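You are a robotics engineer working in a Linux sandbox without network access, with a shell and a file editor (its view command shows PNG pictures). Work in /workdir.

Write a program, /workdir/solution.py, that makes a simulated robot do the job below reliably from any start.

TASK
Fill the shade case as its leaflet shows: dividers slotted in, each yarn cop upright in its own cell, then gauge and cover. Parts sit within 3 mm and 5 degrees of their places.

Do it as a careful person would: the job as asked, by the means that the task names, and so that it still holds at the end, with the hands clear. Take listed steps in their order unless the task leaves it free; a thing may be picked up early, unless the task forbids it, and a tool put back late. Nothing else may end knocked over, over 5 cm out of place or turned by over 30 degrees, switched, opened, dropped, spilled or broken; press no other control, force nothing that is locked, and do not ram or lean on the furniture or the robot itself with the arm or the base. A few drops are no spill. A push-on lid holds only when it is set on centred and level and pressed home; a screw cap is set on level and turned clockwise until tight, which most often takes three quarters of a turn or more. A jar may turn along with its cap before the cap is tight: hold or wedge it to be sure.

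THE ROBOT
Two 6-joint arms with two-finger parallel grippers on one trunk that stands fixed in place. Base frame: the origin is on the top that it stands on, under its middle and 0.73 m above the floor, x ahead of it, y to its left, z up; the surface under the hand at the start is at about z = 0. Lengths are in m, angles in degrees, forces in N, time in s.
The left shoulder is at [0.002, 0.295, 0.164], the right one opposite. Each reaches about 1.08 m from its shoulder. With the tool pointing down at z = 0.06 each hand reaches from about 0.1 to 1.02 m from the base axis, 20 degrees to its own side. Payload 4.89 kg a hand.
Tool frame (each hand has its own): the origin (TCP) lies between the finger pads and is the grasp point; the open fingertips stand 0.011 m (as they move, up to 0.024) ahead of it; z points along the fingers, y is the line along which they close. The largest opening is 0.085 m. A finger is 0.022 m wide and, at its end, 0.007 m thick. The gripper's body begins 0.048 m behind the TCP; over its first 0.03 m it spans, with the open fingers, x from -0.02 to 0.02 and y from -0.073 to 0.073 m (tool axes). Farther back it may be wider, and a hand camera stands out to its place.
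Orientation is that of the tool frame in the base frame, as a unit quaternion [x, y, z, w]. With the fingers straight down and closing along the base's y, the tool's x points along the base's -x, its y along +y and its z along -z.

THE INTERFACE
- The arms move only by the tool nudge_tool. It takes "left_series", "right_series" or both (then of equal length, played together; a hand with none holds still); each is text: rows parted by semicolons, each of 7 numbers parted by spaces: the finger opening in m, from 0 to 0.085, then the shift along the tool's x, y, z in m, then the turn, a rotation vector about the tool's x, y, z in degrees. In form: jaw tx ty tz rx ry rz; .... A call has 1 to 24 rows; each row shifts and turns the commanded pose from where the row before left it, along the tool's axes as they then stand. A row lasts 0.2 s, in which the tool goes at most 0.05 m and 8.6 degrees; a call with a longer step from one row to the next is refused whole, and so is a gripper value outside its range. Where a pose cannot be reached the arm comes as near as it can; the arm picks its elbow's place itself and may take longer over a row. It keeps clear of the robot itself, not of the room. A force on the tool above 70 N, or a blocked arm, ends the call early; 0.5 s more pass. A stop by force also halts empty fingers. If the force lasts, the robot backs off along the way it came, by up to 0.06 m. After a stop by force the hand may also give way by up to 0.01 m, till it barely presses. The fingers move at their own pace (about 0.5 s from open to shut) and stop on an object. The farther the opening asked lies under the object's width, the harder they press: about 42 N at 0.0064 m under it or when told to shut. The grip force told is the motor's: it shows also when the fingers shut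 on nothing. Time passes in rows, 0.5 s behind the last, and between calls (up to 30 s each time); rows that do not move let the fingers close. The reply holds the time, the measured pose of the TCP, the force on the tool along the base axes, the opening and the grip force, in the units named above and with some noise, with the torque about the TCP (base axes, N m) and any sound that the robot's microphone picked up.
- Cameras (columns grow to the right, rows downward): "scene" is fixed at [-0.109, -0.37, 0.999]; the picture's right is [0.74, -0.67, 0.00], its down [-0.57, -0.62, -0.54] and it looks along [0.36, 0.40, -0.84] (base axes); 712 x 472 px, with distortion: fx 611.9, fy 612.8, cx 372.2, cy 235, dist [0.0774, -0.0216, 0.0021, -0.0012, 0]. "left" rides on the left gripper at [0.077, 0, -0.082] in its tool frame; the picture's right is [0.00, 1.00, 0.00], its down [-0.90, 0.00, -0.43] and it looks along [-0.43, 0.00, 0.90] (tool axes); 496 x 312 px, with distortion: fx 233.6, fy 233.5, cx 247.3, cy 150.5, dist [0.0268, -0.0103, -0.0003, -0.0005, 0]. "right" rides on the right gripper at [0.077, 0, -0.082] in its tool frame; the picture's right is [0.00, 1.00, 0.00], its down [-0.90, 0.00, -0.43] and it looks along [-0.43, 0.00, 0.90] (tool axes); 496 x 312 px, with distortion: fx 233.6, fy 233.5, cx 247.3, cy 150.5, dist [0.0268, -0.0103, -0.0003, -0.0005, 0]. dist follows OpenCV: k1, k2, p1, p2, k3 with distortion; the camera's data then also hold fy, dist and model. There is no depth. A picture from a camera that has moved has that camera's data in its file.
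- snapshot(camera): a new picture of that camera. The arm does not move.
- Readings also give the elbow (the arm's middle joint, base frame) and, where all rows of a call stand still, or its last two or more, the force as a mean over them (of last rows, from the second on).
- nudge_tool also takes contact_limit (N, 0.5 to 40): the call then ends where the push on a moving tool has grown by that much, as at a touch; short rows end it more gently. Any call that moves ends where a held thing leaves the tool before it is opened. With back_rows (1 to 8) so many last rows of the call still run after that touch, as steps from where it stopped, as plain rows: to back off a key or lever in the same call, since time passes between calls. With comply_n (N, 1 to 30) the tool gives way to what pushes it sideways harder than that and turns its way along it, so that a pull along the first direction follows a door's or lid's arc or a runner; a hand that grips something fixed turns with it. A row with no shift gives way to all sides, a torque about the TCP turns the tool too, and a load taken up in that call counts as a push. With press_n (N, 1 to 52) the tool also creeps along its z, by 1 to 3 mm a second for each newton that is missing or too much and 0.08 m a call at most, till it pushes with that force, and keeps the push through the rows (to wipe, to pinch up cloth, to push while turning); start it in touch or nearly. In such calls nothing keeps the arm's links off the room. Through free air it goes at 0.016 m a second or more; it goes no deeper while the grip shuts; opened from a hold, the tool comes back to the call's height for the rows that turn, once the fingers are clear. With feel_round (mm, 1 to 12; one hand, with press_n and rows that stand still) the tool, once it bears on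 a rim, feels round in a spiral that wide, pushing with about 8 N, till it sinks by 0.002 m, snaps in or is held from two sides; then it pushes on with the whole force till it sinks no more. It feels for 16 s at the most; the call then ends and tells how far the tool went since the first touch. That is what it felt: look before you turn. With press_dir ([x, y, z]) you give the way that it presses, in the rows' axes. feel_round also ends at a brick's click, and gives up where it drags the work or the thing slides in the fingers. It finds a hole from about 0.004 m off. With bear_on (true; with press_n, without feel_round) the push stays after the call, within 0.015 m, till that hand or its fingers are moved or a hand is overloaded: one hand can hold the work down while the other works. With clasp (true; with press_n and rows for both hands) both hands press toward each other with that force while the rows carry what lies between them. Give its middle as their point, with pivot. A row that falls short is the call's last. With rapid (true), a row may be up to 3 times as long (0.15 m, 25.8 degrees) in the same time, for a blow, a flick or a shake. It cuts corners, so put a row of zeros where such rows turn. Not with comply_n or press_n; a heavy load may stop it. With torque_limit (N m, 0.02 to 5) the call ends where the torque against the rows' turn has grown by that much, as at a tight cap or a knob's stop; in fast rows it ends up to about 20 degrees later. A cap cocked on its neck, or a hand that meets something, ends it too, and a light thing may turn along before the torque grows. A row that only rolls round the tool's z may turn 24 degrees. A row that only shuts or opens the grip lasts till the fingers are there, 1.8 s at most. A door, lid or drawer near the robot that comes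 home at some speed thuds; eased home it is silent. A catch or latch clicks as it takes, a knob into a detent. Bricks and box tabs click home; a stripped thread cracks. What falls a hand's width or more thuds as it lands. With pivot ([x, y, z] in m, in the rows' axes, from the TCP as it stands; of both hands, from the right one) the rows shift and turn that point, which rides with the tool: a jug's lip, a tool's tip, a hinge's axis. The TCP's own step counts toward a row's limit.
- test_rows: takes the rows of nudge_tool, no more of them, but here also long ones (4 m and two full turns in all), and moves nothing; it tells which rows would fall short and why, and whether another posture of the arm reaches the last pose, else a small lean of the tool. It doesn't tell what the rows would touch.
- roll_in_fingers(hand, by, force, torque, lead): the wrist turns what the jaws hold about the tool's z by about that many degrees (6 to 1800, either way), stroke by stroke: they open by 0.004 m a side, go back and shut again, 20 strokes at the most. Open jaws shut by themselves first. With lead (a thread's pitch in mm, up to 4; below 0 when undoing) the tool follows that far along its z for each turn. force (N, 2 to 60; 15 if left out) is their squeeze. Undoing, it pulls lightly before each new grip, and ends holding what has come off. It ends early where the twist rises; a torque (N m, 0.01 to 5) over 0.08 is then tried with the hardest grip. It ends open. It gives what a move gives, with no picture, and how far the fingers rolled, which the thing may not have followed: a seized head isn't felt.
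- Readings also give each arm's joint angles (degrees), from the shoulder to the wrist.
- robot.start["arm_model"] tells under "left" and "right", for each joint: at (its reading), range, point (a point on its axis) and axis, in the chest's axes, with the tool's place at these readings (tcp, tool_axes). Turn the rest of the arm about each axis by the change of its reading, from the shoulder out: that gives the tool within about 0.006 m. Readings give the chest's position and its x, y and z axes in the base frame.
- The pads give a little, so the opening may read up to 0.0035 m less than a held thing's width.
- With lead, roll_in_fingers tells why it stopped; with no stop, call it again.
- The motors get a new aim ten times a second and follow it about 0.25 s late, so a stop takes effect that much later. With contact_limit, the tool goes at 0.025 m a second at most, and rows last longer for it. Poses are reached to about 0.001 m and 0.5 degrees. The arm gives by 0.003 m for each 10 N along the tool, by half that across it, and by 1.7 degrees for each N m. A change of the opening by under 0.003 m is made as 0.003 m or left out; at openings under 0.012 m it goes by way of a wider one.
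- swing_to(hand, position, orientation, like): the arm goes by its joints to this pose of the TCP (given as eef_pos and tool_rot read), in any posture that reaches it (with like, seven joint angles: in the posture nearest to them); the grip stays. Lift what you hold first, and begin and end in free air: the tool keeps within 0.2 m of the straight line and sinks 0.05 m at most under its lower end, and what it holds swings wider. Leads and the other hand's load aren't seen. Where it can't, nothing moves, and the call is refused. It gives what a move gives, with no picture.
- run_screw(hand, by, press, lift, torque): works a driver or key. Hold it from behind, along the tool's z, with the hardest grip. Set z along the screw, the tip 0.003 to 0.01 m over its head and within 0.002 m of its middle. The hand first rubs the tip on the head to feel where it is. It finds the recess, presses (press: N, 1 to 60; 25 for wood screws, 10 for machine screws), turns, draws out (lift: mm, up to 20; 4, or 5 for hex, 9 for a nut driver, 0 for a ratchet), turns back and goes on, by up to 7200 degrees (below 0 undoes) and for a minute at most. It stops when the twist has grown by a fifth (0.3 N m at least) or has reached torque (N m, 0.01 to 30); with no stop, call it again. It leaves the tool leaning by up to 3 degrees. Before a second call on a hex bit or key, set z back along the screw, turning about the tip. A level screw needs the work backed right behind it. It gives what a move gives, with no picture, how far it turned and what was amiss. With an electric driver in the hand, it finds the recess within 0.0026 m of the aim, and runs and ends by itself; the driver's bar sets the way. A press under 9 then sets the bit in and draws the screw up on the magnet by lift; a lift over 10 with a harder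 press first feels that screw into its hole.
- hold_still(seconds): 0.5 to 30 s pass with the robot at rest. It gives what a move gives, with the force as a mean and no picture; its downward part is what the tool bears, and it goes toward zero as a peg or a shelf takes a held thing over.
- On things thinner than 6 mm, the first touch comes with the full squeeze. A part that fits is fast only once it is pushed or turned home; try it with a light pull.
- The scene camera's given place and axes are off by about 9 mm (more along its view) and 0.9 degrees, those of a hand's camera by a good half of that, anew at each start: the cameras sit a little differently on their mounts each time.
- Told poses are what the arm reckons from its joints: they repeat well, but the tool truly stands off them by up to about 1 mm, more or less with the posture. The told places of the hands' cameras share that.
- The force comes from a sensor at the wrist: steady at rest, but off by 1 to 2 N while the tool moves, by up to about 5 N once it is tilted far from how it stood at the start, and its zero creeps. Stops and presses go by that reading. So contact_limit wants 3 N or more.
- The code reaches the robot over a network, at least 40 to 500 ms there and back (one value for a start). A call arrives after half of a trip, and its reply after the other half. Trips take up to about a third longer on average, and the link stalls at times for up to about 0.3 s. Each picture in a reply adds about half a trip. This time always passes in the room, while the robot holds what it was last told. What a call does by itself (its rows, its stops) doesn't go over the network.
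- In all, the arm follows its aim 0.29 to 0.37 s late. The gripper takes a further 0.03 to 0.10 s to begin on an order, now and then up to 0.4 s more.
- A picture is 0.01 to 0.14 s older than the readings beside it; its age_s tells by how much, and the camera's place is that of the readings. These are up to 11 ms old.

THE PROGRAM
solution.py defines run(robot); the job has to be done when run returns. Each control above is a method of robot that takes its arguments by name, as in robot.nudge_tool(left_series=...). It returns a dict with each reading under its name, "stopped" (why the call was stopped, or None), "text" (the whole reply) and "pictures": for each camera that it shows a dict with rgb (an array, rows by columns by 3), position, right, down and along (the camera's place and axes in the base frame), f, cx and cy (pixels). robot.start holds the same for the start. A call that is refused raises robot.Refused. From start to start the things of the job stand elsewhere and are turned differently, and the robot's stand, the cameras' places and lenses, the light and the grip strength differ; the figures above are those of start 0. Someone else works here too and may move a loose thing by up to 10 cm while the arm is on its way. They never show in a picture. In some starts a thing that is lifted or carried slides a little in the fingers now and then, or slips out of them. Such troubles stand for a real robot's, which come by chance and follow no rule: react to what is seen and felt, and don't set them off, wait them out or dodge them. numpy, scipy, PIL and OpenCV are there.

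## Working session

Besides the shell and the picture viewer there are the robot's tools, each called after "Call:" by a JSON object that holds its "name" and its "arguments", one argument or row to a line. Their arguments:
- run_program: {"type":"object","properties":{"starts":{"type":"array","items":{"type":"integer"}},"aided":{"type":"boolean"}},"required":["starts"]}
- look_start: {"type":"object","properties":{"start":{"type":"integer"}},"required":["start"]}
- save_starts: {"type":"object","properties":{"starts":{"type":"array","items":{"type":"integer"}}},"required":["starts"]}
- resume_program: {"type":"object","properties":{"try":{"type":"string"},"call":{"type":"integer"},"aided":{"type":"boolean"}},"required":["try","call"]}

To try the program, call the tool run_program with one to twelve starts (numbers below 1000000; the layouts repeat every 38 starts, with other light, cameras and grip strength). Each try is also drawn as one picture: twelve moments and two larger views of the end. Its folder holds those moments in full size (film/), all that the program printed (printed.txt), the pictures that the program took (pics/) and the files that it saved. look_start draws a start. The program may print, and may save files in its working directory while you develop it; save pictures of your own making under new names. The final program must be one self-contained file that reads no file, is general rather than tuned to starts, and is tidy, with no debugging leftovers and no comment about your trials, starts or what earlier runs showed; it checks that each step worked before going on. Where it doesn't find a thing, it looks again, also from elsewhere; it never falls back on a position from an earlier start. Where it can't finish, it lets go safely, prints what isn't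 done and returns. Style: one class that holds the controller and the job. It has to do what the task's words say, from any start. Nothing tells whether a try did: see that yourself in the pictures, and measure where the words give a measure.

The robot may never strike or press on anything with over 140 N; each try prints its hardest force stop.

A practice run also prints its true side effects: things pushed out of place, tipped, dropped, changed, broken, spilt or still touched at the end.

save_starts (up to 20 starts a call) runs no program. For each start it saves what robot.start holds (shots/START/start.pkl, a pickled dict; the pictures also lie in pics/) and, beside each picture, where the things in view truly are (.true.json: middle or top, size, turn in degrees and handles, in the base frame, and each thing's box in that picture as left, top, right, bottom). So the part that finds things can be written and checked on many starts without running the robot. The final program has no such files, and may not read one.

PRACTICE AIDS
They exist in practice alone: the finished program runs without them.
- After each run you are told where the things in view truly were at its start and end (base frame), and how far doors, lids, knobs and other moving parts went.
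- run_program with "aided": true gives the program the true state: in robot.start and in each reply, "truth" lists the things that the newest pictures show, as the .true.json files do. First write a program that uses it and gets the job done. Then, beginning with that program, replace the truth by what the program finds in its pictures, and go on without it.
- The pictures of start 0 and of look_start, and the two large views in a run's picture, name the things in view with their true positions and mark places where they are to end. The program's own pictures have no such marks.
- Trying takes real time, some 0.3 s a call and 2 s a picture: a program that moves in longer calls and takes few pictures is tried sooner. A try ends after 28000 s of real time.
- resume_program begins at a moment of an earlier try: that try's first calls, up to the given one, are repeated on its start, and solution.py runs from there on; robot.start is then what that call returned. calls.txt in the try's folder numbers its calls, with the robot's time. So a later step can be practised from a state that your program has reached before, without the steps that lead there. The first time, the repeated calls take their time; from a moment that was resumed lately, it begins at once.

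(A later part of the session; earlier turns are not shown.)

Call:
{"name": "run_program", "arguments": {
  "starts": [100,101,102,103,104,105,106,107,108,109,110,111]
}}

```text
start 100: the program ran to its end; ended at 1585 s after 740 calls; force stops 0; side effects: none; picture: runs/032_start100/film.png
truly, at the start (base frame, m): long divider middle [0.225, 0.27, 0.026], turned -90.0 degrees; long divider middle [0.275, 0.27, 0.026], turned -90.0 degrees; short divider middle [0.42, -0.17, 0.026], turned 0.0 degrees; short divider middle [0.42, -0.21, 0.026], turned 0.0 degrees; short divider middle [0.42, -0.25, 0.026], turned 0.0 degrees; red yarn cop middle [0.37, -0.365, 0.044], turned 176.0 degrees; pink yarn cop middle [0.4, -0.489, 0.018], turned 0.0 degrees; orange yarn cop middle [0.194, -0.009, 0.044], turned 38.0 degrees; yellow yarn cop middle [0.505, -0.396, 0.044], turned -143.0 degrees; green yarn cop middle [0.203, -0.392, 0.044], turned 28.0 degrees; teal yarn cop middle [0.328, -0.496, 0.018], turned 0.0 degrees; blue yarn cop middle [0.191, -0.169, 0.044], turned -111.0 degrees; purple yarn cop middle [0.488, -0.319, 0.044], turned -176.0 degrees; white yarn cop middle [0.269, -0.187, 0.044], turned -115.0 degrees; grey yarn cop middle [0.525, -0.105, 0.044], turned -134.0 degrees; brown yarn cop middle [0.303, -0.322, 0.044], turned -96.0 degrees
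truly, at the end (base frame, m): long divider middle [0.329, -0.01, 0.032], turned -90.0 degrees; long divider middle [0.379, -0.01, 0.032], turned -90.0 degrees; short divider middle [0.354, -0.01, 0.032], turned 0.0 degrees; short divider middle [0.355, -0.06, 0.032], turned 0.0 degrees; short divider middle [0.354, 0.04, 0.032], turned 0.0 degrees; red yarn cop middle [0.404, 0.067, 0.052], turned -143.0 degrees; pink yarn cop middle [0.406, 0.016, 0.052], turned 146.0 degrees; orange yarn cop middle [0.405, -0.034, 0.052], turned 37.0 degrees; yellow yarn cop middle [0.406, -0.084, 0.052], turned -79.0 degrees; green yarn cop middle [0.354, 0.065, 0.052], turned -123.0 degrees; teal yarn cop middle [0.355, 0.015, 0.052], turned 148.0 degrees; blue yarn cop middle [0.354, -0.034, 0.052], turned -83.0 degrees; purple yarn cop middle [0.356, -0.085, 0.052], turned -101.0 degrees; white yarn cop middle [0.305, 0.065, 0.052], turned -107.0 degrees; grey yarn cop middle [0.305, 0.014, 0.052], turned -106.0 degrees; brown yarn cop middle [0.306, -0.034, 0.052], turned -10.0 degrees
The case is filled and covered.

start 101: the program ran to its end; ended at 1619 s after 837 calls; force stops 0; side effects: none; picture: runs/032_start101/film.png
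truly, at the start (base frame, m): long divider middle [0.225, 0.32, 0.026], turned -90.0 degrees; long divider middle [0.275, 0.32, 0.026], turned -90.0 degrees; short divider middle [0.42, -0.12, 0.026], turned 0.0 degrees; short divider middle [0.42, -0.16, 0.026], turned 0.0 degrees; short divider middle [0.42, -0.2, 0.026], turned 0.0 degrees; red yarn cop middle [0.312, -0.27, 0.044], turned 86.0 degrees; pink yarn cop middle [0.201, -0.019, 0.044], turned -159.0 degrees; orange yarn cop middle [0.378, -0.273, 0.044], turned -38.0 degrees; yellow yarn cop middle [0.45, -0.444, 0.018], turned -178.0 degrees; teal yarn cop middle [0.25, -0.333, 0.044], turned -139.0 degrees; purple yarn cop middle [0.37, -0.36, 0.044], turned -155.0 degrees; white yarn cop middle [0.511, -0.359, 0.044], turned 169.0 degrees; grey yarn cop middle [0.508, -0.038, 0.044], turned 131.0 degrees; brown yarn cop middle [0.231, -0.185, 0.044], turned 176.0 degrees; black yarn cop middle [0.546, -0.214, 0.044], turned -140.0 degrees; brass wraps gauge middle [0.33, 0.34, 0.032], turned -90.0 degrees
truly, at the end (base frame, m): long divider middle [0.329, 0.04, 0.032], turned -90.0 degrees; long divider middle [0.379, 0.04, 0.032], turned -90.0 degrees; short divider middle [0.354, -0.011, 0.032], turned 0.0 degrees; short divider middle [0.354, 0.04, 0.032], turned 0.0 degrees; short divider middle [0.354, 0.089, 0.032], turned 0.0 degrees; red yarn cop middle [0.405, 0.115, 0.052], turned -180.0 degrees; pink yarn cop middle [0.404, 0.065, 0.052], turned -169.0 degrees; orange yarn cop middle [0.404, 0.014, 0.052], turned 32.0 degrees; yellow yarn cop middle [0.405, -0.036, 0.052], turned 12.0 degrees; green yarn cop middle [0.355, 0.115, 0.052], turned 12.0 degrees; teal yarn cop middle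 [0.355, 0.064, 0.052], turned 16.0 degrees; blue yarn cop middle [0.356, 0.015, 0.052], turned -34.0 degrees; purple yarn cop middle [0.354, -0.036, 0.052], turned -140.0 degrees; white yarn cop middle [0.304, 0.115, 0.052], turned -129.0 degrees; grey yarn cop middle [0.303, 0.064, 0.052], turned 158.0 degrees; brown yarn cop middle [0.304, 0.014, 0.052], turned -149.0 degrees
The case is filled and covered.

start 102: the program ran to its end; ended at 1637 s after 749 calls; force stops 0; side effects: none; picture: runs/032_start102/film.png
truly, at the start (base frame, m): long divider middle [0.225, 0.32, 0.026], turned -90.0 degrees; long divider middle [0.275, 0.32, 0.026], turned -90.0 degrees; short divider middle [0.42, -0.12, 0.026], turned 0.0 degrees; short divider middle [0.42, -0.16, 0.026], turned 0.0 degrees; short divider middle [0.42, -0.2, 0.026], turned 0.0 degrees; red yarn cop middle [0.318, -0.289, 0.044], turned -144.0 degrees; pink yarn cop middle [0.209, 0.078, 0.044], turned 151.0 degrees; orange yarn cop middle [0.135, -0.296, 0.018], turned -90.0 degrees; yellow yarn cop middle [0.414, -0.243, 0.044], turned 79.0 degrees; green yarn cop middle [0.235, -0.203, 0.044], turned 145.0 degrees; teal yarn cop middle [0.203, 0.003, 0.044], turned -171.0 degrees; blue yarn cop middle [0.217, -0.444, 0.018], turned -179.0 degrees; purple yarn cop middle [0.253, -0.269, 0.044], turned 167.0 degrees; white yarn cop middle [0.358, -0.449, 0.018], turned 177.0 degrees; grey yarn cop middle [0.514, 0.097, 0.044], turned 156.0 degrees; brown yarn cop middle [0.52, -0.345, 0.044], turned 104.0 degrees
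truly, at the end (base frame, m): long divider middle [0.329, 0.04, 0.032], turned -90.0 degrees; long divider middle [0.379, 0.04, 0.032], turned -90.0 degrees; short divider middle [0.354, 0.09, 0.032], turned 0.0 degrees; short divider middle [0.354, 0.04, 0.032], turned 0.0 degrees; short divider middle [0.354, -0.01, 0.032], turned 0.0 degrees; red yarn cop middle [0.404, 0.115, 0.052], turned -44.0 degrees; pink yarn cop middle [0.405, 0.064, 0.052], turned 152.0 degrees; orange yarn cop middle [0.405, 0.014, 0.052], turned -131.0 degrees; yellow yarn cop middle [0.404, -0.035, 0.052], turned 55.0 degrees; green yarn cop middle [0.354, 0.116, 0.052], turned 147.0 degrees; teal yarn cop middle [0.354, 0.064, 0.052], turned 160.0 degrees; blue yarn cop middle [0.354, 0.016, 0.052], turned -53.0 degrees; purple yarn cop middle [0.354, -0.034, 0.052], turned -128.0 degrees; white yarn cop middle [0.306, 0.114, 0.052], turned -117.0 degrees; grey yarn cop middle [0.304, 0.065, 0.052], turned -155.0 degrees; brown yarn cop middle [0.304, 0.016, 0.052], turned 119.0 degrees
The case is filled and covered.

start 103: the program ran to its end; ended at 1391 s after 670 calls; force stops 0; side effects: none; picture: runs/032_start103/film.png
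truly, at the start (base frame, m): long divider middle [0.225, 0.37, 0.026], turned -90.0 degrees; long divider middle [0.275, 0.37, 0.026], turned -90.0 degrees; short divider middle [0.42, -0.07, 0.026], turned 0.0 degrees; short divider middle [0.42, -0.11, 0.026], turned 0.0 degrees; short divider middle [0.42, -0.15, 0.026], turned 0.0 degrees; red yarn cop middle [0.123, -0.28, 0.018], turned -93.0 degrees; pink yarn cop middle [0.127, -0.211, 0.018], turned -93.0 degrees; orange yarn cop middle [0.126, -0.067, 0.018], turned 91.0 degrees; yellow yarn cop middle [0.513, -0.329, 0.044], turned 18.0 degrees; green yarn cop middle [0.536, -0.149, 0.044], turned -3.0 degrees; teal yarn cop middle [0.494, 0.083, 0.044], turned -37.0 degrees; blue yarn cop middle [0.369, -0.299, 0.044], turned -39.0 degrees; purple yarn cop middle [0.209, -0.132, 0.044], turned 47.0 degrees; white yarn cop middle [0.473, -0.272, 0.044], turned 175.0 degrees; grey yarn cop middle [0.189, 0.214, 0.044], turned -6.0 degrees; brown yarn cop middle [0.401, -0.217, 0.044], turned 87.0 degrees
truly, at the end (base frame, m): long divider middle [0.329, 0.089, 0.032], turned -90.0 degrees; long divider middle [0.379, 0.089, 0.032], turned -90.0 degrees; short divider middle [0.354, 0.09, 0.032], turned 0.0 degrees; short divider middle [0.354, 0.039, 0.032], turned 0.0 degrees; short divider middle [0.354, 0.139, 0.032], turned 0.0 degrees; red yarn cop middle [0.406, 0.164, 0.052], turned -143.0 degrees; pink yarn cop middle [0.405, 0.114, 0.052], turned -165.0 degrees; orange yarn cop middle [0.405, 0.064, 0.052], turned 28.0 degrees; yellow yarn cop middle [0.405, 0.015, 0.052], turned 118.0 degrees; green yarn cop middle [0.356, 0.164, 0.052], turned 42.0 degrees; teal yarn cop middle [0.356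, 0.114, 0.052], turned -31.0 degrees; blue yarn cop middle [0.356, 0.064, 0.052], turned 10.0 degrees; purple yarn cop middle [0.355, 0.015, 0.052], turned -22.0 degrees; white yarn cop middle [0.305, 0.165, 0.052], turned -152.0 degrees; grey yarn cop middle [0.305, 0.114, 0.052], turned -14.0 degrees; brown yarn cop middle [0.305, 0.065, 0.052], turned 154.0 degrees
The case is filled and covered.

start 104: the program ran to its end; ended at 1298 s after 574 calls; force stops 0; side effects: none; picture: runs/032_start104/film.png
truly, at the start (base frame, m): long divider middle [0.225, 0.32, 0.026], turned -90.0 degrees; long divider middle [0.275, 0.32, 0.026], turned -90.0 degrees; short divider middle [0.42, -0.12, 0.026], turned 0.0 degrees; short divider middle [0.42, -0.16, 0.026], turned 0.0 degrees; short divider middle [0.42, -0.2, 0.026], turned 0.0 degrees; red yarn cop middle [0.304, -0.324, 0.044], turned 43.0 degrees; pink yarn cop middle [0.227, -0.26, 0.044], turned 7.0 degrees; orange yarn cop middle [0.194, 0.085, 0.044], turned 156.0 degrees; yellow yarn cop middle [0.333, -0.25, 0.044], turned -41.0 degrees; blue yarn cop middle [0.19, -0.023, 0.044], turned -141.0 degrees; purple yarn cop middle [0.496, -0.038, 0.044], turned -150.0 degrees; white yarn cop middle [0.534, -0.24, 0.044], turned 99.0 degrees; grey yarn cop middle [0.491, -0.337, 0.044], turned -137.0 degrees; brown yarn cop middle [0.329, -0.446, 0.018], turned 1.0 degrees; brass wraps gauge middle [0.33, 0.34, 0.032], turned -90.0 degrees; clear case cover middle [0.47, 0.315, 0.062], turned -90.0 degrees
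truly, at the end (base frame, m): long divider middle [0.329, 0.039, 0.032], turned -90.0 degrees; long divider middle [0.379, 0.039, 0.032], turned -90.0 degrees; short divider middle [0.354, 0.039, 0.032], turned 0.0 degrees; short divider middle [0.354, -0.01, 0.032], turned 0.0 degrees; short divider middle [0.354, 0.09, 0.032], turned 0.0 degrees; red yarn cop middle [0.404, 0.114, 0.052], turned 152.0 degrees; pink yarn cop middle [0.405, 0.065, 0.052], turned 67.0 degrees; orange yarn cop middle [0.405, 0.015, 0.052], turned 135.0 degrees; yellow yarn cop middle [0.405, -0.035, 0.052], turned -25.0 degrees; green yarn cop middle [0.356, 0.114, 0.052], turned 59.0 degrees; teal yarn cop middle [0.353, 0.065, 0.052], turned -64.0 degrees; blue yarn cop middle [0.354, 0.015, 0.052], turned 173.0 degrees; purple yarn cop middle [0.354, -0.035, 0.052], turned -137.0 degrees; white yarn cop middle [0.306, 0.113, 0.052], turned 103.0 degrees; grey yarn cop middle [0.304, 0.065, 0.052], turned -24.0 degrees; brown yarn cop middle [0.306, 0.015, 0.052], turned 154.0 degrees
Stopped: the black cop could not be set down.
Not done: black cop, gauge, cover.

start 105: the program ran to its end; ended at 1342 s after 706 calls; force stops 0; side effects: none; picture: runs/032_start105/film.png
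truly, at the start (base frame, m): long divider middle [0.225, 0.32, 0.026], turned -90.0 degrees; long divider middle [0.275, 0.32, 0.026], turned -90.0 degrees; short divider middle [0.42, -0.12, 0.026], turned 0.0 degrees; short divider middle [0.42, -0.16, 0.026], turned 0.0 degrees; short divider middle [0.42, -0.2, 0.026], turned 0.0 degrees; red yarn cop middle [0.222, -0.232, 0.044], turned -110.0 degrees; pink yarn cop middle [0.2, -0.047, 0.044], turned -86.0 degrees; orange yarn cop middle [0.26, -0.363, 0.044], turned 81.0 degrees; yellow yarn cop middle [0.491, 0.008, 0.044], turned 93.0 degrees; green yarn cop middle [0.377, -0.342, 0.044], turned 175.0 degrees; teal yarn cop middle [0.5, -0.058, 0.044], turned -94.0 degrees; blue yarn cop middle [0.193, 0.033, 0.044], turned -118.0 degrees; white yarn cop middle [0.388, -0.45, 0.018], turned 177.0 degrees; grey yarn cop middle [0.405, -0.28, 0.044], turned 12.0 degrees; brown yarn cop middle [0.48, -0.453, 0.018], turned -5.0 degrees; black yarn cop middle [0.491, -0.337, 0.044], turned -65.0 degrees
truly, at the end (base frame, m): long divider middle [0.329, 0.04, 0.032], turned -90.0 degrees; long divider middle [0.379, 0.04, 0.032], turned -90.0 degrees; short divider middle [0.354, 0.09, 0.032], turned 0.0 degrees; short divider middle [0.354, -0.01, 0.032], turned 0.0 degrees; short divider middle [0.354, 0.04, 0.032], turned 0.0 degrees; red yarn cop middle [0.405, 0.114, 0.052], turned -134.0 degrees; pink yarn cop middle [0.405, 0.064, 0.052], turned -73.0 degrees; orange yarn cop middle [0.404, 0.015, 0.052], turned 126.0 degrees; yellow yarn cop middle [0.405, -0.035, 0.052], turned 102.0 degrees; green yarn cop middle [0.354, 0.114, 0.052], turned -122.0 degrees; teal yarn cop middle [0.354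, 0.065, 0.052], turned -79.0 degrees; blue yarn cop middle [0.354, 0.015, 0.052], turned -30.0 degrees; purple yarn cop middle [0.354, -0.036, 0.052], turned 8.0 degrees; white yarn cop middle [0.305, 0.114, 0.052], turned 35.0 degrees; grey yarn cop middle [0.304, 0.065, 0.052], turned 46.0 degrees; brown yarn cop middle [0.305, 0.015, 0.052], turned 40.0 degrees
The case is filled and covered.

start 106: the program ran to its end; ended at 1494 s after 790 calls; force stops 0; side effects: none; picture: runs/032_start106/film.png
truly, at the start (base frame, m): long divider middle [0.225, 0.37, 0.026], turned -90.0 degrees; long divider middle [0.275, 0.37, 0.026], turned -90.0 degrees; short divider middle [0.42, -0.07, 0.026], turned 0.0 degrees; short divider middle [0.42, -0.11, 0.026], turned 0.0 degrees; short divider middle [0.42, -0.15, 0.026], turned 0.0 degrees; red yarn cop middle [0.436, -0.23, 0.044], turned -56.0 degrees; pink yarn cop middle [0.51, 0.039, 0.044], turned -7.0 degrees; orange yarn cop middle [0.362, -0.204, 0.044], turned -155.0 degrees; yellow yarn cop middle [0.505, -0.39, 0.018], turned 178.0 degrees; green yarn cop middle [0.254, -0.329, 0.044], turned -35.0 degrees; teal yarn cop middle [0.551, -0.196, 0.044], turned -2.0 degrees; blue yarn cop middle [0.134, 0.091, 0.018], turned 92.0 degrees; white yarn cop middle [0.443, -0.322, 0.044], turned -156.0 degrees; grey yarn cop middle [0.27, -0.084, 0.044], turned -157.0 degrees; brown yarn cop middle [0.374, -0.39, 0.018], turned 1.0 degrees; brass wraps gauge middle [0.33, 0.39, 0.032], turned -90.0 degrees
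truly, at the end (base frame, m): long divider middle [0.329, 0.089, 0.032], turned -90.0 degrees; long divider middle [0.379, 0.089, 0.032], turned -90.0 degrees; short divider middle [0.354, 0.14, 0.032], turned 0.0 degrees; short divider middle [0.354, 0.04, 0.032], turned 0.0 degrees; short divider middle [0.354, 0.09, 0.032], turned 0.0 degrees; red yarn cop middle [0.405, 0.164, 0.052], turned -5.0 degrees; pink yarn cop middle [0.404, 0.115, 0.052], turned 17.0 degrees; orange yarn cop middle [0.405, 0.064, 0.052], turned -101.0 degrees; yellow yarn cop middle [0.406, 0.014, 0.052], turned -12.0 degrees; green yarn cop middle [0.354, 0.164, 0.052], turned 103.0 degrees; teal yarn cop middle [0.354, 0.115, 0.052], turned 22.0 degrees; blue yarn cop middle [0.353, 0.065, 0.052], turned -119.0 degrees; purple yarn cop middle [0.355, 0.015, 0.052], turned 5.0 degrees; white yarn cop middle [0.304, 0.165, 0.052], turned -75.0 degrees; grey yarn cop middle [0.304, 0.114, 0.052], turned 143.0 degrees; brown yarn cop middle [0.304, 0.065, 0.052], turned 108.0 degrees
The case is filled and covered.

start 107: the program ran to its end; ended at 1344 s after 717 calls; force stops 0; side effects: none; picture: runs/032_start107/film.png
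truly, at the start (base frame, m): long divider middle [0.225, 0.32, 0.026], turned -90.0 degrees; long divider middle [0.275, 0.32, 0.026], turned -90.0 degrees; short divider middle [0.42, -0.12, 0.026], turned 0.0 degrees; short divider middle [0.42, -0.16, 0.026], turned 0.0 degrees; short divider middle [0.42, -0.2, 0.026], turned 0.0 degrees; red yarn cop middle [0.536, -0.312, 0.044], turned 161.0 degrees; pink yarn cop middle [0.193, -0.044, 0.044], turned 84.0 degrees; orange yarn cop middle [0.305, -0.455, 0.018], turned 180.0 degrees; yellow yarn cop middle [0.307, -0.196, 0.044], turned -141.0 degrees; green yarn cop middle [0.199, -0.383, 0.044], turned -144.0 degrees; teal yarn cop middle [0.533, -0.219, 0.044], turned -150.0 degrees; blue yarn cop middle [0.188, -0.192, 0.044], turned -92.0 degrees; purple yarn cop middle [0.374, -0.28, 0.044], turned 75.0 degrees; white yarn cop middle [0.434, -0.311, 0.044], turned -21.0 degrees; grey yarn cop middle [0.297, -0.283, 0.044], turned 106.0 degrees; brown yarn cop middle [0.372, -0.385, 0.044], turned -168.0 degrees
truly, at the end (base frame, m): long divider middle [0.329, 0.04, 0.032], turned -90.0 degrees; long divider middle [0.379, 0.04, 0.032], turned -90.0 degrees; short divider middle [0.354, 0.09, 0.032], turned 0.0 degrees; short divider middle [0.355, 0.04, 0.032], turned 0.0 degrees; short divider middle [0.354, -0.01, 0.032], turned 0.0 degrees; red yarn cop middle [0.405, 0.115, 0.052], turned -171.0 degrees; pink yarn cop middle [0.404, 0.066, 0.052], turned 72.0 degrees; orange yarn cop middle [0.406, 0.015, 0.052], turned 26.0 degrees; yellow yarn cop middle [0.405, -0.035, 0.052], turned -147.0 degrees; green yarn cop middle [0.355, 0.116, 0.052], turned 67.0 degrees; teal yarn cop middle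 [0.354, 0.065, 0.052], turned -75.0 degrees; blue yarn cop middle [0.355, 0.014, 0.052], turned -167.0 degrees; purple yarn cop middle [0.354, -0.036, 0.052], turned 146.0 degrees; white yarn cop middle [0.305, 0.115, 0.052], turned 25.0 degrees; grey yarn cop middle [0.305, 0.065, 0.052], turned 171.0 degrees; brown yarn cop middle [0.305, 0.014, 0.052], turned -113.0 degrees
The case is filled and covered.

start 108: the program ran to its end; ended at 1355 s after 661 calls; force stops 0; side effects: none; picture: runs/032_start108/film.png
truly, at the start (base frame, m): long divider middle [0.225, 0.32, 0.026], turned -90.0 degrees; long divider middle [0.275, 0.32, 0.026], turned -90.0 degrees; short divider middle [0.42, -0.12, 0.026], turned 0.0 degrees; short divider middle [0.42, -0.16, 0.026], turned 0.0 degrees; short divider middle [0.42, -0.2, 0.026], turned 0.0 degrees; red yarn cop middle [0.379, -0.36, 0.044], turned -46.0 degrees; pink yarn cop middle [0.5, -0.07, 0.044], turned 116.0 degrees; orange yarn cop middle [0.497, -0.341, 0.044], turned 17.0 degrees; yellow yarn cop middle [0.239, -0.283, 0.044], turned -165.0 degrees; green yarn cop middle [0.128, -0.317, 0.018], turned -89.0 degrees; teal yarn cop middle [0.492, -0.245, 0.044], turned 5.0 degrees; blue yarn cop middle [0.2, 0.004, 0.044], turned -170.0 degrees; purple yarn cop middle [0.125, -0.1, 0.018], turned 92.0 degrees; white yarn cop middle [0.238, -0.362, 0.044], turned -22.0 degrees; grey yarn cop middle [0.35, -0.251, 0.044], turned -94.0 degrees; brown yarn cop middle [0.126, -0.228, 0.018], turned 93.0 degrees
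truly, at the end (base frame, m): long divider middle [0.329, 0.04, 0.032], turned -90.0 degrees; long divider middle [0.379, 0.04, 0.032], turned -90.0 degrees; short divider middle [0.354, 0.09, 0.032], turned 0.0 degrees; short divider middle [0.354, -0.01, 0.032], turned 0.0 degrees; short divider middle [0.354, 0.04, 0.032], turned 0.0 degrees; red yarn cop middle [0.404, 0.114, 0.052], turned 68.0 degrees; pink yarn cop middle [0.404, 0.063, 0.052], turned 145.0 degrees; orange yarn cop middle [0.404, 0.014, 0.052], turned 20.0 degrees; yellow yarn cop middle [0.404, -0.036, 0.052], turned -97.0 degrees; green yarn cop middle [0.354, 0.116, 0.052], turned 101.0 degrees; teal yarn cop middle [0.353, 0.065, 0.052], turned 42.0 degrees; blue yarn cop middle [0.353, 0.014, 0.052], turned 172.0 degrees; purple yarn cop middle [0.355, -0.034, 0.052], turned -14.0 degrees; white yarn cop middle [0.305, 0.115, 0.052], turned 140.0 degrees; grey yarn cop middle [0.305, 0.065, 0.052], turned -93.0 degrees; brown yarn cop middle [0.305, 0.015, 0.052], turned -48.0 degrees
The case is filled and covered.

start 109: the program ran to its end; ended at 1375 s after 718 calls; force stops 0; side effects: none; picture: runs/032_start109/film.png
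truly, at the start (base frame, m): long divider middle [0.225, 0.32, 0.026], turned -90.0 degrees; long divider middle [0.275, 0.32, 0.026], turned -90.0 degrees; short divider middle [0.42, -0.12, 0.026], turned 0.0 degrees; short divider middle [0.42, -0.16, 0.026], turned 0.0 degrees; short divider middle [0.42, -0.2, 0.026], turned 0.0 degrees; red yarn cop middle [0.262, -0.35, 0.044], turned -15.0 degrees; pink yarn cop middle [0.187, -0.325, 0.044], turned 116.0 degrees; orange yarn cop middle [0.129, -0.268, 0.018], turned -90.0 degrees; yellow yarn cop middle [0.508, -0.363, 0.044], turned 8.0 degrees; green yarn cop middle [0.52, -0.265, 0.044], turned 38.0 degrees; teal yarn cop middle [0.336, -0.297, 0.044], turned 73.0 degrees; blue yarn cop middle [0.258, -0.24, 0.044], turned 69.0 degrees; purple yarn cop middle [0.198, 0.03, 0.044], turned 24.0 degrees; white yarn cop middle [0.434, -0.339, 0.044], turned -90.0 degrees; grey yarn cop middle [0.442, -0.272, 0.044], turned 30.0 degrees; brown yarn cop middle [0.369, -0.437, 0.018], turned 180.0 degrees
truly, at the end (base frame, m): long divider middle [0.329, 0.039, 0.032], turned -90.0 degrees; long divider middle [0.379, 0.039, 0.032], turned -90.0 degrees; short divider middle [0.354, 0.039, 0.032], turned 0.0 degrees; short divider middle [0.354, -0.011, 0.032], turned 0.0 degrees; short divider middle [0.354, 0.089, 0.032], turned 0.0 degrees; red yarn cop middle [0.404, 0.114, 0.052], turned -99.0 degrees; pink yarn cop middle [0.405, 0.065, 0.052], turned -96.0 degrees; orange yarn cop middle [0.406, 0.015, 0.052], turned 56.0 degrees; yellow yarn cop middle [0.404, -0.035, 0.052], turned 95.0 degrees; green yarn cop middle [0.355, 0.114, 0.052], turned 91.0 degrees; teal yarn cop middle [0.354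, 0.065, 0.052], turned 66.0 degrees; blue yarn cop middle [0.353, 0.015, 0.052], turned 127.0 degrees; purple yarn cop middle [0.354, -0.035, 0.052], turned 12.0 degrees; white yarn cop middle [0.306, 0.113, 0.052], turned -41.0 degrees; grey yarn cop middle [0.304, 0.065, 0.052], turned 81.0 degrees; brown yarn cop middle [0.305, 0.016, 0.052], turned -26.0 degrees
The case is filled and covered.

start 110: the program ran to its end; ended at 1468 s after 701 calls; force stops 0; side effects: none; picture: runs/032_start110/film.png
truly, at the start (base frame, m): long divider middle [0.225, 0.37, 0.026], turned -90.0 degrees; long divider middle [0.275, 0.37, 0.026], turned -90.0 degrees; short divider middle [0.42, -0.07, 0.026], turned 0.0 degrees; short divider middle [0.42, -0.11, 0.026], turned 0.0 degrees; short divider middle [0.42, -0.15, 0.026], turned 0.0 degrees; red yarn cop middle [0.515, -0.272, 0.044], turned 58.0 degrees; pink yarn cop middle [0.486, -0.202, 0.044], turned 93.0 degrees; orange yarn cop middle [0.197, 0.064, 0.044], turned 131.0 degrees; yellow yarn cop middle [0.308, -0.389, 0.018], turned 179.0 degrees; green yarn cop middle [0.217, -0.213, 0.044], turned -105.0 degrees; teal yarn cop middle [0.23, -0.298, 0.044], turned 50.0 degrees; blue yarn cop middle [0.408, -0.291, 0.044], turned 21.0 degrees; purple yarn cop middle [0.247, -0.117, 0.044], turned -124.0 degrees; white yarn cop middle [0.498, -0.03, 0.044], turned 68.0 degrees; grey yarn cop middle [0.313, -0.057, 0.044], turned 90.0 degrees; brown yarn cop middle [0.522, -0.333, 0.044], turned -2.0 degrees
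truly, at the end (base frame, m): long divider middle [0.329, 0.09, 0.032], turned -90.0 degrees; long divider middle [0.379, 0.09, 0.032], turned -90.0 degrees; short divider middle [0.354, 0.139, 0.032], turned 0.0 degrees; short divider middle [0.354, 0.04, 0.032], turned 0.0 degrees; short divider middle [0.354, 0.09, 0.032], turned 0.0 degrees; red yarn cop middle [0.405, 0.165, 0.052], turned 133.0 degrees; pink yarn cop middle [0.403, 0.114, 0.052], turned 152.0 degrees; orange yarn cop middle [0.404, 0.065, 0.052], turned 107.0 degrees; yellow yarn cop middle [0.404, 0.014, 0.052], turned -41.0 degrees; green yarn cop middle [0.354, 0.164, 0.052], turned -91.0 degrees; teal yarn cop middle [0.354, 0.114, 0.052], turned -143.0 degrees; blue yarn cop middle [0.354, 0.064, 0.052], turned 82.0 degrees; purple yarn cop middle [0.355, 0.015, 0.052], turned 161.0 degrees; white yarn cop middle [0.305, 0.165, 0.052], turned 71.0 degrees; grey yarn cop middle [0.304, 0.114, 0.052], turned 116.0 degrees; brown yarn cop middle [0.304, 0.065, 0.052], turned -49.0 degrees
The case is filled and covered.

start 111: the program ran to its end; ended at 1426 s after 750 calls; force stops 0; side effects: none; picture: runs/032_start111/film.png
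truly, at the start (base frame, m): long divider middle [0.225, 0.32, 0.026], turned -90.0 degrees; long divider middle [0.275, 0.32, 0.026], turned -90.0 degrees; short divider middle [0.42, -0.12, 0.026], turned 0.0 degrees; short divider middle [0.42, -0.16, 0.026], turned 0.0 degrees; short divider middle [0.42, -0.2, 0.026], turned 0.0 degrees; red yarn cop middle [0.293, -0.381, 0.044], turned -11.0 degrees; pink yarn cop middle [0.225, -0.367, 0.044], turned -166.0 degrees; orange yarn cop middle [0.244, -0.193, 0.044], turned -88.0 degrees; yellow yarn cop middle [0.213, -0.046, 0.044], turned 69.0 degrees; green yarn cop middle [0.362, -0.345, 0.044], turned 128.0 degrees; teal yarn cop middle [0.515, -0.313, 0.044], turned 152.0 degrees; blue yarn cop middle [0.123, 0.031, 0.035], turned -112.0 degrees; purple yarn cop middle [0.259, -0.25, 0.044], turned 105.0 degrees; white yarn cop middle [0.435, -0.305, 0.044], turned -22.0 degrees; grey yarn cop middle [0.301, -0.114, 0.044], turned -102.0 degrees; brown yarn cop middle [0.532, -0.238, 0.044], turned 27.0 degrees
truly, at the end (base frame, m): long divider middle [0.33, 0.04, 0.032], turned -90.0 degrees; long divider middle [0.38, 0.04, 0.032], turned -90.0 degrees; short divider middle [0.355, -0.01, 0.032], turned 1.0 degrees; short divider middle [0.355, 0.039, 0.032], turned 0.0 degrees; short divider middle [0.355, 0.09, 0.032], turned 0.0 degrees; red yarn cop middle [0.404, 0.115, 0.052], turned 14.0 degrees; pink yarn cop middle [0.406, 0.065, 0.052], turned 38.0 degrees; orange yarn cop middle [0.406, 0.015, 0.052], turned -106.0 degrees; yellow yarn cop middle [0.405, -0.036, 0.052], turned 81.0 degrees; green yarn cop middle [0.355, 0.114, 0.052], turned 158.0 degrees; teal yarn cop middle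 [0.355, 0.064, 0.052], turned -162.0 degrees; blue yarn cop middle [0.355, 0.014, 0.052], turned -124.0 degrees; purple yarn cop middle [0.355, -0.035, 0.052], turned 130.0 degrees; white yarn cop middle [0.305, 0.114, 0.052], turned 17.0 degrees; grey yarn cop middle [0.305, 0.064, 0.052], turned -62.0 degrees; brown yarn cop middle [0.305, 0.015, 0.052], turned 111.0 degrees
The case is filled and covered.
```

```bash
cd /workdir; ls runs | tail -15; ls runs/032_start104; tail -20 runs/032_start104/printed.txt; wc -l solution.py src/*
```

```text
031_start32
031_start5
031_start9
032_start100
032_start101
032_start102
032_start103
032_start104
032_start105
032_start106
032_start107
032_start108
032_start109
032_start110
032_start111
calls.txt
film
film.png
pics
printed.txt
solution.py
Stopped: the black cop could not be set down.
Not done: black cop, gauge, cover.
  2004 solution.py
    59 src/00_head.py
   204 src/10_geom.py
   201 src/20_image.py
    83 src/30_case.py
   163 src/35_cops.py
   166 src/40_kit.py
   125 src/45_grips.py
   241 src/50_motion.py
   172 src/60_plan.py
   197 src/70_track.py
   393 src/80_job.py
  4008 total
```

View /workdir/runs/032_start104/film.png

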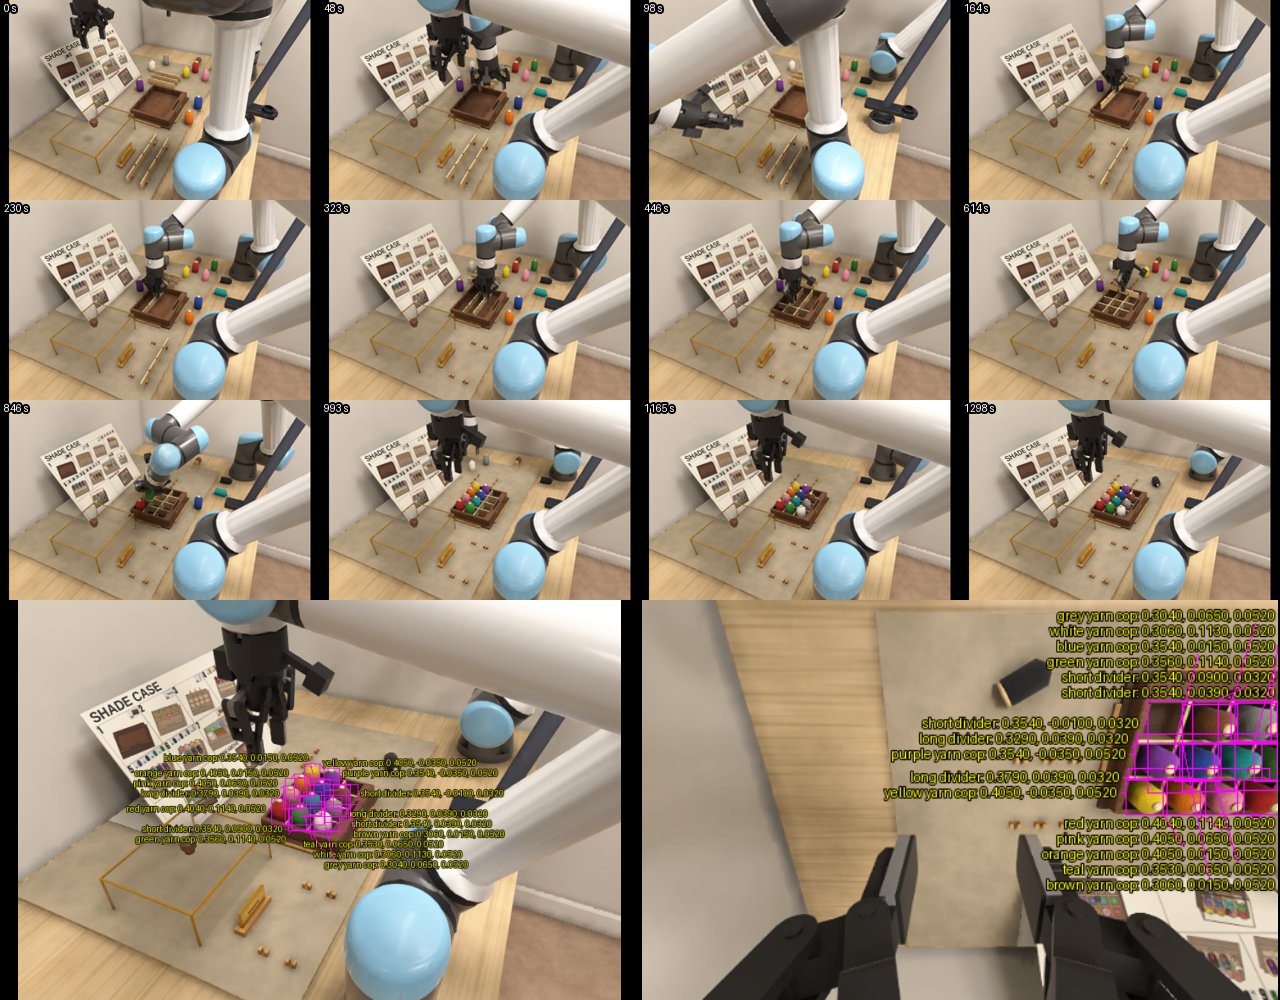

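```bash
cd /workdir; tail -75 runs/032_start104/calls.txt | cut -c1-220; ls runs/032_start104/pics | tail -30
```

```text
500 1088.4 s nudge_tool
501 1090.9 s nudge_tool
502 1096.8 s nudge_tool
503 1097.1 s snapshot
504 1098.8 s nudge_tool
505 1100.3 s nudge_tool
506 1101.8 s nudge_tool
507 1106.9 s nudge_tool
508 1108.6 s nudge_tool
509 1110.2 s nudge_tool
510 1111.7 s nudge_tool
511 1113.3 s nudge_tool
512 1116.5 s nudge_tool
513 1116.8 s snapshot
514 1118.5 s nudge_tool
515 1120.0 s nudge_tool
516 1121.5 s nudge_tool
517 1126.7 s nudge_tool
518 1129.1 s nudge_tool
519 1130.9 s nudge_tool
520 1133.1 s nudge_tool
521 1137.3 s nudge_tool
522 1141.1 s nudge_tool
523 1141.4 s snapshot
524 1143.1 s nudge_tool
525 1144.6 s nudge_tool
526 1146.0 s nudge_tool
527 1150.9 s nudge_tool
528 1152.6 s nudge_tool
529 1154.2 s nudge_tool
530 1155.6 s nudge_tool
531 1157.2 s nudge_tool
532 1165.5 s nudge_tool
533 1169.4 s nudge_tool
534 1173.1 s nudge_tool
535 1173.5 s snapshot
536 1175.2 s nudge_tool
537 1176.6 s nudge_tool
538 1181.6 s nudge_tool
539 1183.7 s nudge_tool
540 1187.5 s nudge_tool
541 1191.1 s nudge_tool
542 1195.0 s nudge_tool
543 1195.4 s snapshot
544 1198.8 s nudge_tool
545 1199.1 s snapshot
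546 1204.0 s nudge_tool
547 1210.7 s nudge_tool
548 1215.8 s nudge_tool
549 1216.2 s snapshot
550 1217.8 s nudge_tool
551 1219.3 s nudge_tool
552 1220.7 s nudge_tool
553 1225.5 s nudge_tool
554 1227.4 s nudge_tool
555 1232.5 s nudge_tool
556 1236.9 s nudge_tool
557 1237.2 s snapshot
558 1240.5 s nudge_tool
559 1240.9 s snapshot
560 1246.2 s nudge_tool
561 1246.6 s snapshot
562 1254.4 s nudge_tool
563 1254.8 s snapshot
564 1256.5 s nudge_tool
565 1262.8 s nudge_tool
566 1265.1 s nudge_tool
567 1267.0 s nudge_tool
568 1269.4 s nudge_tool
569 1274.8 s nudge_tool
570 1275.1 s snapshot
571 1288.3 s nudge_tool
572 1289.9 s nudge_tool
573 1292.5 s nudge_tool
574 1297.6 s nudge_tool
526_right.json
526_right.png
536_right.json
536_right.png
546_right.json
546_right.png
555_right.json
555_right.png
566_right.json
566_right.png
576_right.json
576_right.png
589_left.json
589_left.png
597_right.json
597_right.png
599_right.json
599_right.png
603_left.json
603_left.png
612_right.json
612_right.png
614_right.json
614_right.png
616_right.json
616_right.png
618_right.json
618_right.png
625_right.json
625_right.png
```

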